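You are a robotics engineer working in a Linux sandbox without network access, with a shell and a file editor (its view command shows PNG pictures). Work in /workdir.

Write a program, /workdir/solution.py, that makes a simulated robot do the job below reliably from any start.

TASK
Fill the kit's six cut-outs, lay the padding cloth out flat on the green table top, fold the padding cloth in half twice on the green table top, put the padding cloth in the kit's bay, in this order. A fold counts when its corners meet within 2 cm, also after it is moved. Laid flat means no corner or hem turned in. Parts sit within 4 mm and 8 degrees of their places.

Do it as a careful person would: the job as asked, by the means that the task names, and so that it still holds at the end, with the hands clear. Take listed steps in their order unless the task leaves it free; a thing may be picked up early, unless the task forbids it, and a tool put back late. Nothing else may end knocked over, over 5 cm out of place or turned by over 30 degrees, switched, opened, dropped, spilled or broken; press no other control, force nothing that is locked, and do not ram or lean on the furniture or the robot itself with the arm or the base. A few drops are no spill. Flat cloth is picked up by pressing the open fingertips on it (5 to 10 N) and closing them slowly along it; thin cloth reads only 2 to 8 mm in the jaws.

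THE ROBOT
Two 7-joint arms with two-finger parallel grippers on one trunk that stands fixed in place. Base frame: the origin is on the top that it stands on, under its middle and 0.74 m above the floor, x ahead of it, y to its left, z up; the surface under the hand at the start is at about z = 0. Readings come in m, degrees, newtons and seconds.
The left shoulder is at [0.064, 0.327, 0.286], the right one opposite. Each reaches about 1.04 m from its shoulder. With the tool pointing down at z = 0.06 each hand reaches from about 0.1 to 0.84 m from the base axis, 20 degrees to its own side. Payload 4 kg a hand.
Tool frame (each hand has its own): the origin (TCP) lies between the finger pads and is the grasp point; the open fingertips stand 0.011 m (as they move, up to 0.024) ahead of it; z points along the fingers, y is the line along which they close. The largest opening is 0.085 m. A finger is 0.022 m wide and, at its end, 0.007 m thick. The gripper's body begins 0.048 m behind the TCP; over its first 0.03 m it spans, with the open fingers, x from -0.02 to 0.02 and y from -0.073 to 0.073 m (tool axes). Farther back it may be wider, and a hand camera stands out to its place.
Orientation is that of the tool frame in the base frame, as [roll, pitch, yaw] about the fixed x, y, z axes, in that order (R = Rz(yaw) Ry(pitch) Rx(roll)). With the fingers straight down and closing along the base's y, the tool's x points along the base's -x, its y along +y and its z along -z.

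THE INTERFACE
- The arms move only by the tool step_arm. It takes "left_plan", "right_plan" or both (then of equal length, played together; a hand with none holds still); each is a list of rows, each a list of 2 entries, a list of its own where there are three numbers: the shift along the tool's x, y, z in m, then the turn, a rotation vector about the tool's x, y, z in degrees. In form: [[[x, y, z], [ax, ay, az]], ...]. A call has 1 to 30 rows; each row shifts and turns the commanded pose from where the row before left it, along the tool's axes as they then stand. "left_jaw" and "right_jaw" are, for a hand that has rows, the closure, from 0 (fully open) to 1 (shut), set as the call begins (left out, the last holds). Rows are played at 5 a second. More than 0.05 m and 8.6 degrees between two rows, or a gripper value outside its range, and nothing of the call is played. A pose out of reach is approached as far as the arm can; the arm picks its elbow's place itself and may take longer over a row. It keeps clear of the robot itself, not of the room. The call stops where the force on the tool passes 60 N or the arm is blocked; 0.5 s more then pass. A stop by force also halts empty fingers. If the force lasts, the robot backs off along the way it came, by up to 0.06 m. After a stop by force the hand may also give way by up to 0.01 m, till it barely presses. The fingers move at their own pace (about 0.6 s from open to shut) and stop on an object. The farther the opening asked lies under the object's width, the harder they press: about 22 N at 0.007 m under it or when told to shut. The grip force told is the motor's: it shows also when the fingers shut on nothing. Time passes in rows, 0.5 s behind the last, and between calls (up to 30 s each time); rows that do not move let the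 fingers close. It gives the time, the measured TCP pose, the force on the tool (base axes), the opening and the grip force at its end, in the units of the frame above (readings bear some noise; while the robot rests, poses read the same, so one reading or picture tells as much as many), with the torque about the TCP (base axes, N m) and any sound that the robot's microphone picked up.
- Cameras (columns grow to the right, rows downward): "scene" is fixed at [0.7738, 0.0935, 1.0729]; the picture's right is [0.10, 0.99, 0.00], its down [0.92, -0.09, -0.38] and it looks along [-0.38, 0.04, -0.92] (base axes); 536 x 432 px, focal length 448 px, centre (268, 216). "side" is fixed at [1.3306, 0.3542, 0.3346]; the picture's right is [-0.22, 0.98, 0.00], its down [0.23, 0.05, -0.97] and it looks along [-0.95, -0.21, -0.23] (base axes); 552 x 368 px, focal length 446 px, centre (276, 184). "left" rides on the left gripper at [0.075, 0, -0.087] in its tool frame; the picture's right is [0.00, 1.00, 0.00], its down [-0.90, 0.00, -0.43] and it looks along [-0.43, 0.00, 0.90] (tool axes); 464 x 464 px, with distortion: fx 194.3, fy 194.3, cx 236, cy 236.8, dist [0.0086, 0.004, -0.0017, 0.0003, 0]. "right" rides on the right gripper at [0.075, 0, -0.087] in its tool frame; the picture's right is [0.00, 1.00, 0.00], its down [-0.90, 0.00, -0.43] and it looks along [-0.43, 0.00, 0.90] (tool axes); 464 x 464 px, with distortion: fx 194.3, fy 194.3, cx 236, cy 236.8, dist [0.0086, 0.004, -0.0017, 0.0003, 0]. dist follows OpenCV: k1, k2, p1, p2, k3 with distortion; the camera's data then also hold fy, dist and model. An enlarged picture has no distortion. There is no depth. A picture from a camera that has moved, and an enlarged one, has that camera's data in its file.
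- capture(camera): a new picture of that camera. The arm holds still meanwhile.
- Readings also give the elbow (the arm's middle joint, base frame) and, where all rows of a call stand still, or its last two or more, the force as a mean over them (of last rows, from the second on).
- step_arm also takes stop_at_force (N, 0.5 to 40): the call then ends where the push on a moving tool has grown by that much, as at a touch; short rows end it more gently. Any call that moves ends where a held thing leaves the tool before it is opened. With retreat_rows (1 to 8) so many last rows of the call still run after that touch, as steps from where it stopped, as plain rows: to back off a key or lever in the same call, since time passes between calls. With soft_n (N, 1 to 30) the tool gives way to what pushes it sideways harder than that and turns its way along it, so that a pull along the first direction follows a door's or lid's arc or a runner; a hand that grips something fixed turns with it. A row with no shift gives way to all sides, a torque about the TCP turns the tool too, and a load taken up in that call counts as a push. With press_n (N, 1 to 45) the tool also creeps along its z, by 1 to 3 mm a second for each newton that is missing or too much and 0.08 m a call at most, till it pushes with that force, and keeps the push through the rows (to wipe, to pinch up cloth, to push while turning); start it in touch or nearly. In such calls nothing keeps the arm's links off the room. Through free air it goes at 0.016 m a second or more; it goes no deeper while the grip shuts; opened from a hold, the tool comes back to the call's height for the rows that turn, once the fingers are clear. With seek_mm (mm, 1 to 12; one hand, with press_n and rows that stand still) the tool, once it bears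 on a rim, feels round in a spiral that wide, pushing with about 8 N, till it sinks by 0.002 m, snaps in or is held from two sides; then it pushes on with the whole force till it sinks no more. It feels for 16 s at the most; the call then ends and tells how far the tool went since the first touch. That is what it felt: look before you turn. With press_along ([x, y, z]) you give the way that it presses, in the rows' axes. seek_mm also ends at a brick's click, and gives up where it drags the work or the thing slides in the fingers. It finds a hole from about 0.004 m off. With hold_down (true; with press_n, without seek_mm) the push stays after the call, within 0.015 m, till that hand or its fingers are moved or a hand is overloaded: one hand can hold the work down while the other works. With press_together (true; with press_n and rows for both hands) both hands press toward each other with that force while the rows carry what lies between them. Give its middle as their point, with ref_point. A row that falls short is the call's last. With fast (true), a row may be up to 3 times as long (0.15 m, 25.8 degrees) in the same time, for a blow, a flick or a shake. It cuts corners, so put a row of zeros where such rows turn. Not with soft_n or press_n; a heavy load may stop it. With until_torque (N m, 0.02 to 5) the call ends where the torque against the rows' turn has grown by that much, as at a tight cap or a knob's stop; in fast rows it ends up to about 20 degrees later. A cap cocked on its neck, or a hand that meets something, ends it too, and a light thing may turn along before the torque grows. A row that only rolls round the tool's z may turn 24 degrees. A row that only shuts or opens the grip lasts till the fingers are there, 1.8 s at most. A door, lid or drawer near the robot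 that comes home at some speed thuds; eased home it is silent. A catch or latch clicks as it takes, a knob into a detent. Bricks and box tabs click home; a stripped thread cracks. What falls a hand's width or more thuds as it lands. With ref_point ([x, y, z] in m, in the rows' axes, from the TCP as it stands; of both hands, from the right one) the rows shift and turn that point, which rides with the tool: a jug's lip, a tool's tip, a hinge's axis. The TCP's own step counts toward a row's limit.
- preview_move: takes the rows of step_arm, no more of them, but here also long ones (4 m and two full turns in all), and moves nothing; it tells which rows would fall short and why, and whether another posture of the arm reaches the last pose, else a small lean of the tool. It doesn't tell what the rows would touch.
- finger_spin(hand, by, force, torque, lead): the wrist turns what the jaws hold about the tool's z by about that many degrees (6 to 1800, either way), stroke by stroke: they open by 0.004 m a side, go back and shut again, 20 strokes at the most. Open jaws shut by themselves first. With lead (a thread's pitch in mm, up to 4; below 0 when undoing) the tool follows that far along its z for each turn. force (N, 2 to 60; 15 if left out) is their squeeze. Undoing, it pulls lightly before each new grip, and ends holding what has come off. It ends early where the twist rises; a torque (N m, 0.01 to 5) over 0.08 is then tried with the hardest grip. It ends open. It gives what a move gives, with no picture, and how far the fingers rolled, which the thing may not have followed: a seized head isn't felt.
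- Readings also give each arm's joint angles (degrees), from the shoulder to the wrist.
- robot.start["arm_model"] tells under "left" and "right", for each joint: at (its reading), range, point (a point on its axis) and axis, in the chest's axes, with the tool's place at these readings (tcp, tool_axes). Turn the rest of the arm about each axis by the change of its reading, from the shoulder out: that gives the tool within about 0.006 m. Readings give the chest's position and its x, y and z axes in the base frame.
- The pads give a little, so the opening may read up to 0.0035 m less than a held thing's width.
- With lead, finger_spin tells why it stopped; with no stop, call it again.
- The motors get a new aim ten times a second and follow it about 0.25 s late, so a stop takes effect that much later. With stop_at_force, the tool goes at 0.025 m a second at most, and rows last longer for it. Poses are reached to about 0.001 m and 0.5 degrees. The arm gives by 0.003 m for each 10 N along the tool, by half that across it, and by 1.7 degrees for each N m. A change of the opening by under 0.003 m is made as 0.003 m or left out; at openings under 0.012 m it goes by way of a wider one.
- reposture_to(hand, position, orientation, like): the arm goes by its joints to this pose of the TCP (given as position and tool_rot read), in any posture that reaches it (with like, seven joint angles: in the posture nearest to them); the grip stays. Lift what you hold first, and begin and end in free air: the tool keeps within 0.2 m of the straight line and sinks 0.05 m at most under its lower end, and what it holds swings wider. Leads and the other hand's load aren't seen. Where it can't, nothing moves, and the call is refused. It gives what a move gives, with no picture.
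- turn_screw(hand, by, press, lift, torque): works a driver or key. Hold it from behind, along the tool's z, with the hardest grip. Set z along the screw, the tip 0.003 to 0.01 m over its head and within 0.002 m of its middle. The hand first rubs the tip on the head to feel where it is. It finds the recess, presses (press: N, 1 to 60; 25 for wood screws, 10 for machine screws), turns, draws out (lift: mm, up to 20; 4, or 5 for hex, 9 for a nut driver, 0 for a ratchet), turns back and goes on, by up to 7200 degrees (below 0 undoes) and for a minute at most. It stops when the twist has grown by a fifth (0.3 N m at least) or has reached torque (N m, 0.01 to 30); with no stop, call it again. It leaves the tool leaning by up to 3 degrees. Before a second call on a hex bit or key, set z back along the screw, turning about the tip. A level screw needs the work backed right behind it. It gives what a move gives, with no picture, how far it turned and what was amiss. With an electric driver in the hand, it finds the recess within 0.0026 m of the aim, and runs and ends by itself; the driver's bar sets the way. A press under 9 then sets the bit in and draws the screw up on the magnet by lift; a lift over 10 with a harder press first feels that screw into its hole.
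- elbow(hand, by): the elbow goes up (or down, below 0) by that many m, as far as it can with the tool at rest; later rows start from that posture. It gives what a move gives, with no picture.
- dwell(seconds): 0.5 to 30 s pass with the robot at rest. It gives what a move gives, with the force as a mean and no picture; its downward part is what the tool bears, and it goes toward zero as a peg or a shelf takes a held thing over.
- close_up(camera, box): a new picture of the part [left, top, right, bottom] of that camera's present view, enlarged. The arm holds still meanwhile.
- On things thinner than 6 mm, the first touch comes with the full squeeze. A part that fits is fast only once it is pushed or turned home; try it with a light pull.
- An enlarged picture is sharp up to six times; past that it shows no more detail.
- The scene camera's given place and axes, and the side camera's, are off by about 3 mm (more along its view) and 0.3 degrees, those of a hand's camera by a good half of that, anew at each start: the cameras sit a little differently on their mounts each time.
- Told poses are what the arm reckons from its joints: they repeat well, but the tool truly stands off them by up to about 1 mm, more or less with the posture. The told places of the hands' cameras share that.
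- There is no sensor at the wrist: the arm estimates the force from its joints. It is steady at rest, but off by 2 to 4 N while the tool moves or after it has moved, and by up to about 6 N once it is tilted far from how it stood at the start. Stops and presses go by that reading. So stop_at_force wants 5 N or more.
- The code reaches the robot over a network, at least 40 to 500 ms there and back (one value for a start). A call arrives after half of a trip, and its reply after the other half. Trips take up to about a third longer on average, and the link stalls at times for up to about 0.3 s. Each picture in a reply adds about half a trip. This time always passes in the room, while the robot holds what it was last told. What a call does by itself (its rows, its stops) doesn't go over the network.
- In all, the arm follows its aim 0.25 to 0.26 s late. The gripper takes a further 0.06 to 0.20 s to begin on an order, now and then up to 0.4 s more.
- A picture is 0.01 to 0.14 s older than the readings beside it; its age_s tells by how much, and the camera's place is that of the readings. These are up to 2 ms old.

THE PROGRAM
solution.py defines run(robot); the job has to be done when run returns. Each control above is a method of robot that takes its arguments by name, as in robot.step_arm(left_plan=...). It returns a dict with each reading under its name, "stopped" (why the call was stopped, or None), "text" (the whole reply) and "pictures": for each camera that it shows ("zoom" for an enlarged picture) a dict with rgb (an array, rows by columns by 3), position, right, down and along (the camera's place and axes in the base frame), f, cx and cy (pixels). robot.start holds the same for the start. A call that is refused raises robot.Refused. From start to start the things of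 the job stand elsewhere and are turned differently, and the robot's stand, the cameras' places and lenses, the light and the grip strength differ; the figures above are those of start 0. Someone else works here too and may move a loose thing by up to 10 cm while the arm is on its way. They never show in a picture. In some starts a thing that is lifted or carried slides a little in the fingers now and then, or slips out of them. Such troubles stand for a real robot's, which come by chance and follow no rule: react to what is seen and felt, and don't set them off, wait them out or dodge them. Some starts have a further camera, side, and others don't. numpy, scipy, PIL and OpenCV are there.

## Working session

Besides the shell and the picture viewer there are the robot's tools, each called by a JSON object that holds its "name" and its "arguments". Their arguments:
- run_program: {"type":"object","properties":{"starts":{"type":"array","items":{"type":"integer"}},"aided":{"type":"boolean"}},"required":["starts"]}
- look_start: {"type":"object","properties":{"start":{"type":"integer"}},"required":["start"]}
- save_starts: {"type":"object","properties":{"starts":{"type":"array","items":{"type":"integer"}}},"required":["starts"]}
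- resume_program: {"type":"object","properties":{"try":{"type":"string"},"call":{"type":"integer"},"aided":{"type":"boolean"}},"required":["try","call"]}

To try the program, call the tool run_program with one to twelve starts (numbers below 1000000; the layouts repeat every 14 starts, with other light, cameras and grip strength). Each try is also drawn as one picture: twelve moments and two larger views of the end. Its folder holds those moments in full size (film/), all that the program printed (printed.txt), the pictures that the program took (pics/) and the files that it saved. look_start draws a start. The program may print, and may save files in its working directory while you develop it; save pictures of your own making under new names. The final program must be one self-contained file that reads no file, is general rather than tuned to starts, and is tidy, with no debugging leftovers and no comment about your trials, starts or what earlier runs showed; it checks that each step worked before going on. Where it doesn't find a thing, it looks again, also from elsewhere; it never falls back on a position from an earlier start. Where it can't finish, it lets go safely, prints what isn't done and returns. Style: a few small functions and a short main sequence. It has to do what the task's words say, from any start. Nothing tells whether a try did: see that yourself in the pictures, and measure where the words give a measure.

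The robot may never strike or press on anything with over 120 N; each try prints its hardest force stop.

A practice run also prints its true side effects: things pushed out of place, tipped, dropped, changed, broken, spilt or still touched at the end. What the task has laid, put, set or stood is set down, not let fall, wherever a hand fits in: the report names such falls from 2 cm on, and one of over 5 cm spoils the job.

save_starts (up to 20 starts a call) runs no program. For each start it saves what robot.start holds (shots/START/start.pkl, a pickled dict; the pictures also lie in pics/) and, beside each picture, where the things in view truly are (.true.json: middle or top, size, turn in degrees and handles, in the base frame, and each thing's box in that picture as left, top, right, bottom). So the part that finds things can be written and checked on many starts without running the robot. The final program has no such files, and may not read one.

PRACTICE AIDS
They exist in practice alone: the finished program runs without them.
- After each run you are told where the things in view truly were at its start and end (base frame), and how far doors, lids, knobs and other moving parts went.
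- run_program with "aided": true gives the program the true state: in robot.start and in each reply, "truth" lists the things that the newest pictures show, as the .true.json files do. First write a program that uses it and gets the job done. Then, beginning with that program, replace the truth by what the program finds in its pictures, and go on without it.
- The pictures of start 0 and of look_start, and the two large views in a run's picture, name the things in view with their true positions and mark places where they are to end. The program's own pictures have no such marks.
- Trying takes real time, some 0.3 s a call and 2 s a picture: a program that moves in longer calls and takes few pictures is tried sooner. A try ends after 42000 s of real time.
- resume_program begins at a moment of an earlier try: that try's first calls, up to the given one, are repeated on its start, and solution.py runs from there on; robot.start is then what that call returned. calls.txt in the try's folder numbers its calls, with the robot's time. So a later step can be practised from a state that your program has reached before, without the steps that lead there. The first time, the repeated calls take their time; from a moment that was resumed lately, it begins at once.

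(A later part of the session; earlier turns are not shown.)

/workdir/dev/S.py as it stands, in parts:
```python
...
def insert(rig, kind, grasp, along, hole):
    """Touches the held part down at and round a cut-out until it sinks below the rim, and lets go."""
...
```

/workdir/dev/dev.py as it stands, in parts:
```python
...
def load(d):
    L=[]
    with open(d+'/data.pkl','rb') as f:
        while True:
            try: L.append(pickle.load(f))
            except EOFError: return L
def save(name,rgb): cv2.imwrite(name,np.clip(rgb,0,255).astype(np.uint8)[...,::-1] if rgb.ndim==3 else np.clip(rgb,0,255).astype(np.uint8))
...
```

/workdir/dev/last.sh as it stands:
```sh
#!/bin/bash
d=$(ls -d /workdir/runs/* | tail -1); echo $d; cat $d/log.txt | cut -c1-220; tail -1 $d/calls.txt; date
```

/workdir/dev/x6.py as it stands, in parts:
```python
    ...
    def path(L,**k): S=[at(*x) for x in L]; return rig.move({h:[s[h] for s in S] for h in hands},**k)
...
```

```bash
cd /workdir && dev/last.sh | cut -c1-170; python3 dev/vw.py 6 265 cloth,peek '058_start1'
```

```text
/workdir/runs/058_start1
  441 tray 0.824 [0.591 0.309] 45
  452   # start (122 -42 11) (148 -332 18) (433 -353 6) (422 -50 13) open 0.97 top 0.018 sides [290 287 303 301] diag [440 393]
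  452 sides [281.0171 305.0537 306.093  310.6807]
  466   # pressed (120 -41 0) (148 -330 18) (433 -353 6) (422 -50 13) open 0.97 top 0.018 sides [291 287 303 302] diag [442 392]
  468   # pulled 16 (120 -35 1) (151 -334 18) (433 -353 6) (421 -49 14) open 0.97 top 0.018 sides [302 284 304 303] diag [447 393]
  469   # risen (118 -40 6) (148 -332 18) (434 -354 6) (421 -49 14) open 0.97 top 0.018 sides [294 287 304 304] diag [445 393]
  481   # pressed (118 -39 1) (148 -332 18) (434 -354 6) (426 -46 4) open 0.97 top 0.018 sides [296 287 308 308] diag [446 399]
  482   # pulled 24 (115 -40 1) (148 -332 18) (434 -354 6) (434 -47 4) open 0.98 top 0.018 sides [295 287 307 320] diag [448 404]
  484   # risen (117 -40 6) (148 -332 18) (434 -354 6) (430 -45 8) open 0.98 top 0.018 sides [294 287 308 313] diag [446 402]
  496   # pressed (117 -40 6) (148 -332 18) (434 -356 1) (431 -45 4) open 0.98 top 0.018 sides [294 287 311 315] diag [448 403]
  498   # pulled 19 (118 -40 6) (148 -332 18) (434 -362 1) (433 -41 3) open 0.99 top 0.018 sides [293 288 321 315] diag [451 407]
  499   # risen (118 -40 6) (148 -332 18) (436 -357 6) (431 -41 9) open 0.99 top 0.018 sides [294 289 316 313] diag [449 406]
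  502    short left 0.113 [0.5436 0.0596 0.11  ] 130.1 at [  0.4613   0.1371   0.1097 166.8     -0.0228  -0.0974] [22 32.3 -5.2 102.9 4 45 -16]
  511   # pressed (118 -40 6) (148 -332 18) (437 -356 1) (431 -41 9) open 0.99 top 0.018 sides [294 290 316 313] diag [449 406]
  513   # pulled 38 (119 -41 6) (144 -332 22) (444 -358 1) (433 -47 9) open 0.97 top 0.022 sides [292 302 311 314] diag [454 406]
  514   # risen (120 -40 7) (140 -331 19) (431 -363 5) (432 -47 9) open 0.97 top 0.019 sides [292 293 316 313] diag [449 407]
  531   # flat (120 -40 7) (140 -331 19) (431 -363 5) (432 -47 9) open 0.97 top 0.019 sides [292 293 316 313] diag [449 407]
  531 [312.6978 313.2532 315.7986 308.3804] [314.4314 317.5116 314.0785 284.6239]
  531 fold at [0.3332 0.0525] 134.2 [n [-155. -131.  161.  157.] e [ 156. -134. -163.  153.]]
  559 pinched [[0.004 4.3] [0.002 32.8]]
  559   # pinched (150 -35 7) (160 -328 19) (416 -360 5) (409 -45 9) open 0.85 top 0.022 sides [293 259 315 260] diag [420 378]
  562 gaps [0.002 0.002]
  565   # hang (124 -42 29) (117 -319 31) (163 -353 8) (191 -66 18) open 0.12 top 0.169 sides [277 62 288 72] diag [314 263]
  571   # laid (247 -33 8) (242 -322 21) (220 -359 6) (264 -49 1) open 0.46 top 0.025 sides [290 45 313 24] diag [327 275]
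  573   # opened (247 -35 8) (247 -325 20) (227 -363 6) (263 -49 1) open 0.48 top 0.02 sides [291 45 315 23] diag [329 277]
  574   # risen (247 -35 8) (247 -325 20) (227 -363 6) (263 -49 1) open 0.49 top 0.02 sides [291 45 315 23] diag [329 277]
  591   # fold1 (247 -35 8) (247 -325 20) (227 -363 6) (263 -49 1) open 0.49 top 0.02 sides [291 45 315 23] diag [329 277]
  591 RESULT fold1 [23 45]
  591 frame [313. 146. 328. 162.] calls [85]
  591 fold at [0.3574 0.0759] -136.8 [n [ 162. -128. -166.  148.] e [65. 55. 74. 48.]]
  601    short right 0.2521 [0.3195 0.0403 0.11  ] 223.2 at [  0.3517   0.0151   0.3588 220.2998  -0.2056   0.0879] [43.2 19.6 -9.9 73.3 3.5 87.3 -12.4]
  602    short left 0.03693 [0.3952 0.1115 0.067 ] 223.2 at [  0.3958   0.1102   0.1039 223.1      0.      -0.    ] [18.5 30.4 -20.2 111.3 15.4 40.9 -90.9]
  602    short right 0.2938 [0.3195 0.0403 0.067 ] 223.2 at [  0.3518   0.0151   0.3579 220.2998  -0.2056   0.0879] [43.2 19.6 -9.9 73.5 3.5 87.2 -12.5]
  613 pinched [[0 26.6] [0 26.3]]
  613   # pinched (247 -35 8) (247 -325 20) (227 -363 6) (263 -49 1) open 0.49 top 0.02 sides [291 45 315 23] diag [329 277]
  614    short left 0.1304 [0.3958 0.1102 0.2032] 223 at [  0.396    0.1099   0.0728 223.1      0.      -0.    ] [20.3 33.8 -17.9 112.9 17 35.7 -92.3]
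  614    short right 0.1189 [0.3521 0.0155 0.2032] 220.3 at [  0.3521   0.0155   0.3221 220.3002  -0.0531   0.2172] [43 20.3 -10 79 3.7 81.1 -12.7]
  614 gaps [0 0]
  614    short left 0.1524 [0.4684 0.0284 0.1812] 223 at [  0.3967   0.1093   0.0738 223.1      0.      -0.    ] [20.3 33.8 -17.9 112.7 16.9 36.1 -92.2]
  614    short right 0.1654 [ 0.4247 -0.0663  0.1812] 220.3 at [  0.3578   0.0089   0.3124 220.2002  -0.0527   0.2173] [41.9 20.4 -9.8 80.7 3.6 79.3 -11.6]
  614   # hang (247 -35 8) (247 -325 20) (227 -363 6) (263 -49 1) open 0.49 top 0.02 sides [291 45 315 23] diag [329 277]
  616    short left 0.1238 [0.3176 0.1888 0.033 ] 223 at [  0.3973   0.1079   0.0822 223.       0.0682  -0.0731] [19 33.2 -20 111.9 17.7 37.8 -93.1]
  616    short right 0.2828 [0.2739 0.0941 0.033 ] 220.3 at [  0.3581   0.0073   0.2886 220.3002  -0.0531   0.2172] [41.7 20.9 -9.8 84.4 3.8 75.1 -11.6]
  616   # laid (247 -35 8) (247 -325 20) (227 -363 6) (263 -49 1) open 0.49 top 0.02 sides [291 45 315 23] diag [329 277]
  618   # opened (247 -35 8) (247 -325 20) (227 -363 6) (263 -49 1) open 0.49 top 0.02 sides [291 45 315 23] diag [329 277]
  619    short left 0.01547 [0.386  0.1198 0.07  ] None at [  0.3929   0.1125   0.0818 223.0003  -0.1997   0.3607] [18.6 32.5 -20 113.6 17.7 36.5 -92.9]
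  619    short right 0.2175 [0.3476 0.0186 0.07  ] None at [  0.3543   0.0113   0.2873 220.2993  -0.4344  -0.1062] [42.4 20.8 -9.9 84.9 4 74.3 -12.5]
  619   # risen (247 -35 8) (247 -325 20) (227 -363 6) (263 -49 1) open 0.49 top 0.02 sides [291 45 315 23] diag [329 277]
  635   # fold2 (247 -35 8) (247 -325 20) (227 -363 6) (263 -49 1) open 0.49 top 0.02 sides [291 45 315 23] diag [329 277]
  635 RESULT fold2 max 329
  635 frame [271. 143. 297. 164.] calls [115]
  658 pinched [[0 21.6]]
  658   # pinched (246 -13 9) (248 -306 21) (228 -343 6) (262 -29 1) open 0.49 top 0.021 sides [294 44 316 24] diag [331 278]
  664 gaps [0]
  668   # hang (247 -13 8) (248 -306 20) (228 -343 6) (262 -29 1) open 0.49 top 0.02 sides [294 44 316 23] diag [331 278]
  677   # laid (247 -13 8) (248 -306 20) (228 -343 6) (262 -29 1) open 0.49 top 0.02 sides [294 44 316 23] diag [331 278]
  679   # opened (247 -13 8) (248 -306 20) (228 -343 6) (262 -29 1) open 0.49 top 0.02 sides [294 44 316 23] diag [331 278]
  680   # risen (247 -13 8) (248 -306 20) (228 -343 6) (262 -29 1) open 0.49 top 0.02 sides [294 44 316 23] diag [331 278]
  692   # bay (247 -13 8) (248 -306 20) (228 -343 6) (262 -29 1) open 0.49 top 0.02 sides [294 44 316 23] diag [331 278]
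  692 RESULT bay max 331
  692 frame [317. 147. 331. 159.] calls [147]
386 692.5 s close_up
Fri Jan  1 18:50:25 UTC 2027
```

View /workdir/dev/m1.png

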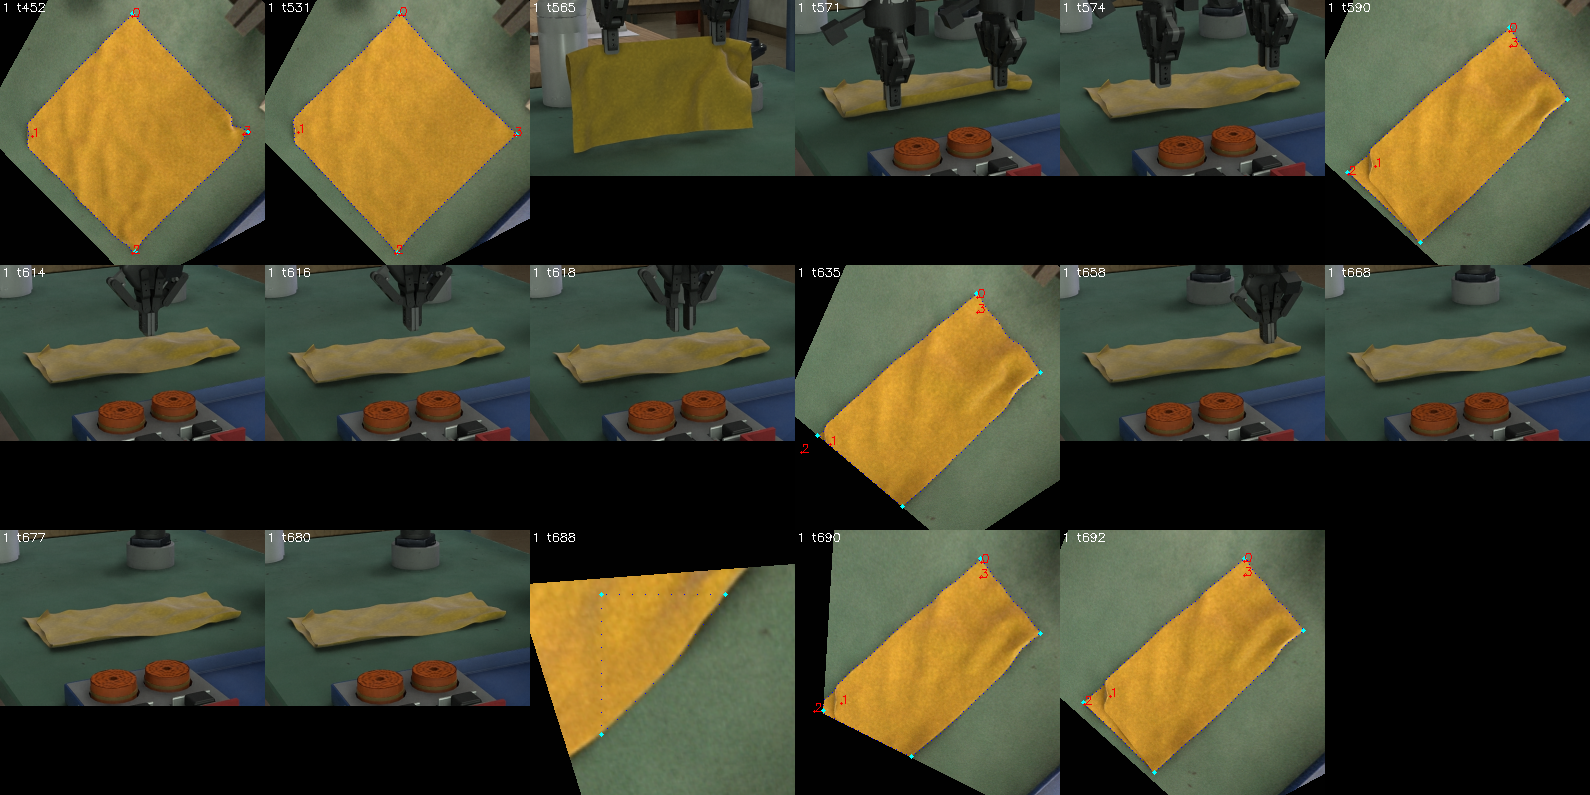

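```bash
cd /workdir && cat > dev/t12.py <<'E'
import sys; sys.path.insert(0,'/workdir/dev')
import dev, numpy as np, cv2
T=[]
for d,idx in (('058_start1',[0,1]),('056_start1',[1,2]),('057_start1',[3,4])):
    L=[r for r in dev.load('/workdir/runs/'+d) if r['tag']=='peek']
    for i in idx:
        im=np.asarray(L[i]['pic']['rgb']).astype(float); h,w=im.shape[:2]; print(im.shape)
        im=np.clip(im*1.5,0,255); T.append(cv2.resize(im,(780,520),interpolation=cv2.INTER_CUBIC))
dev.save('/workdir/dev/m1.png',np.vstack([np.hstack(T[i:i+2]) for i in range(0,6,2)]))
E
python3 dev/t12.py
```

```text
(368, 552, 3)
(368, 552, 3)
(368, 552, 3)
(368, 552, 3)
(368, 552, 3)
(368, 552, 3)
```

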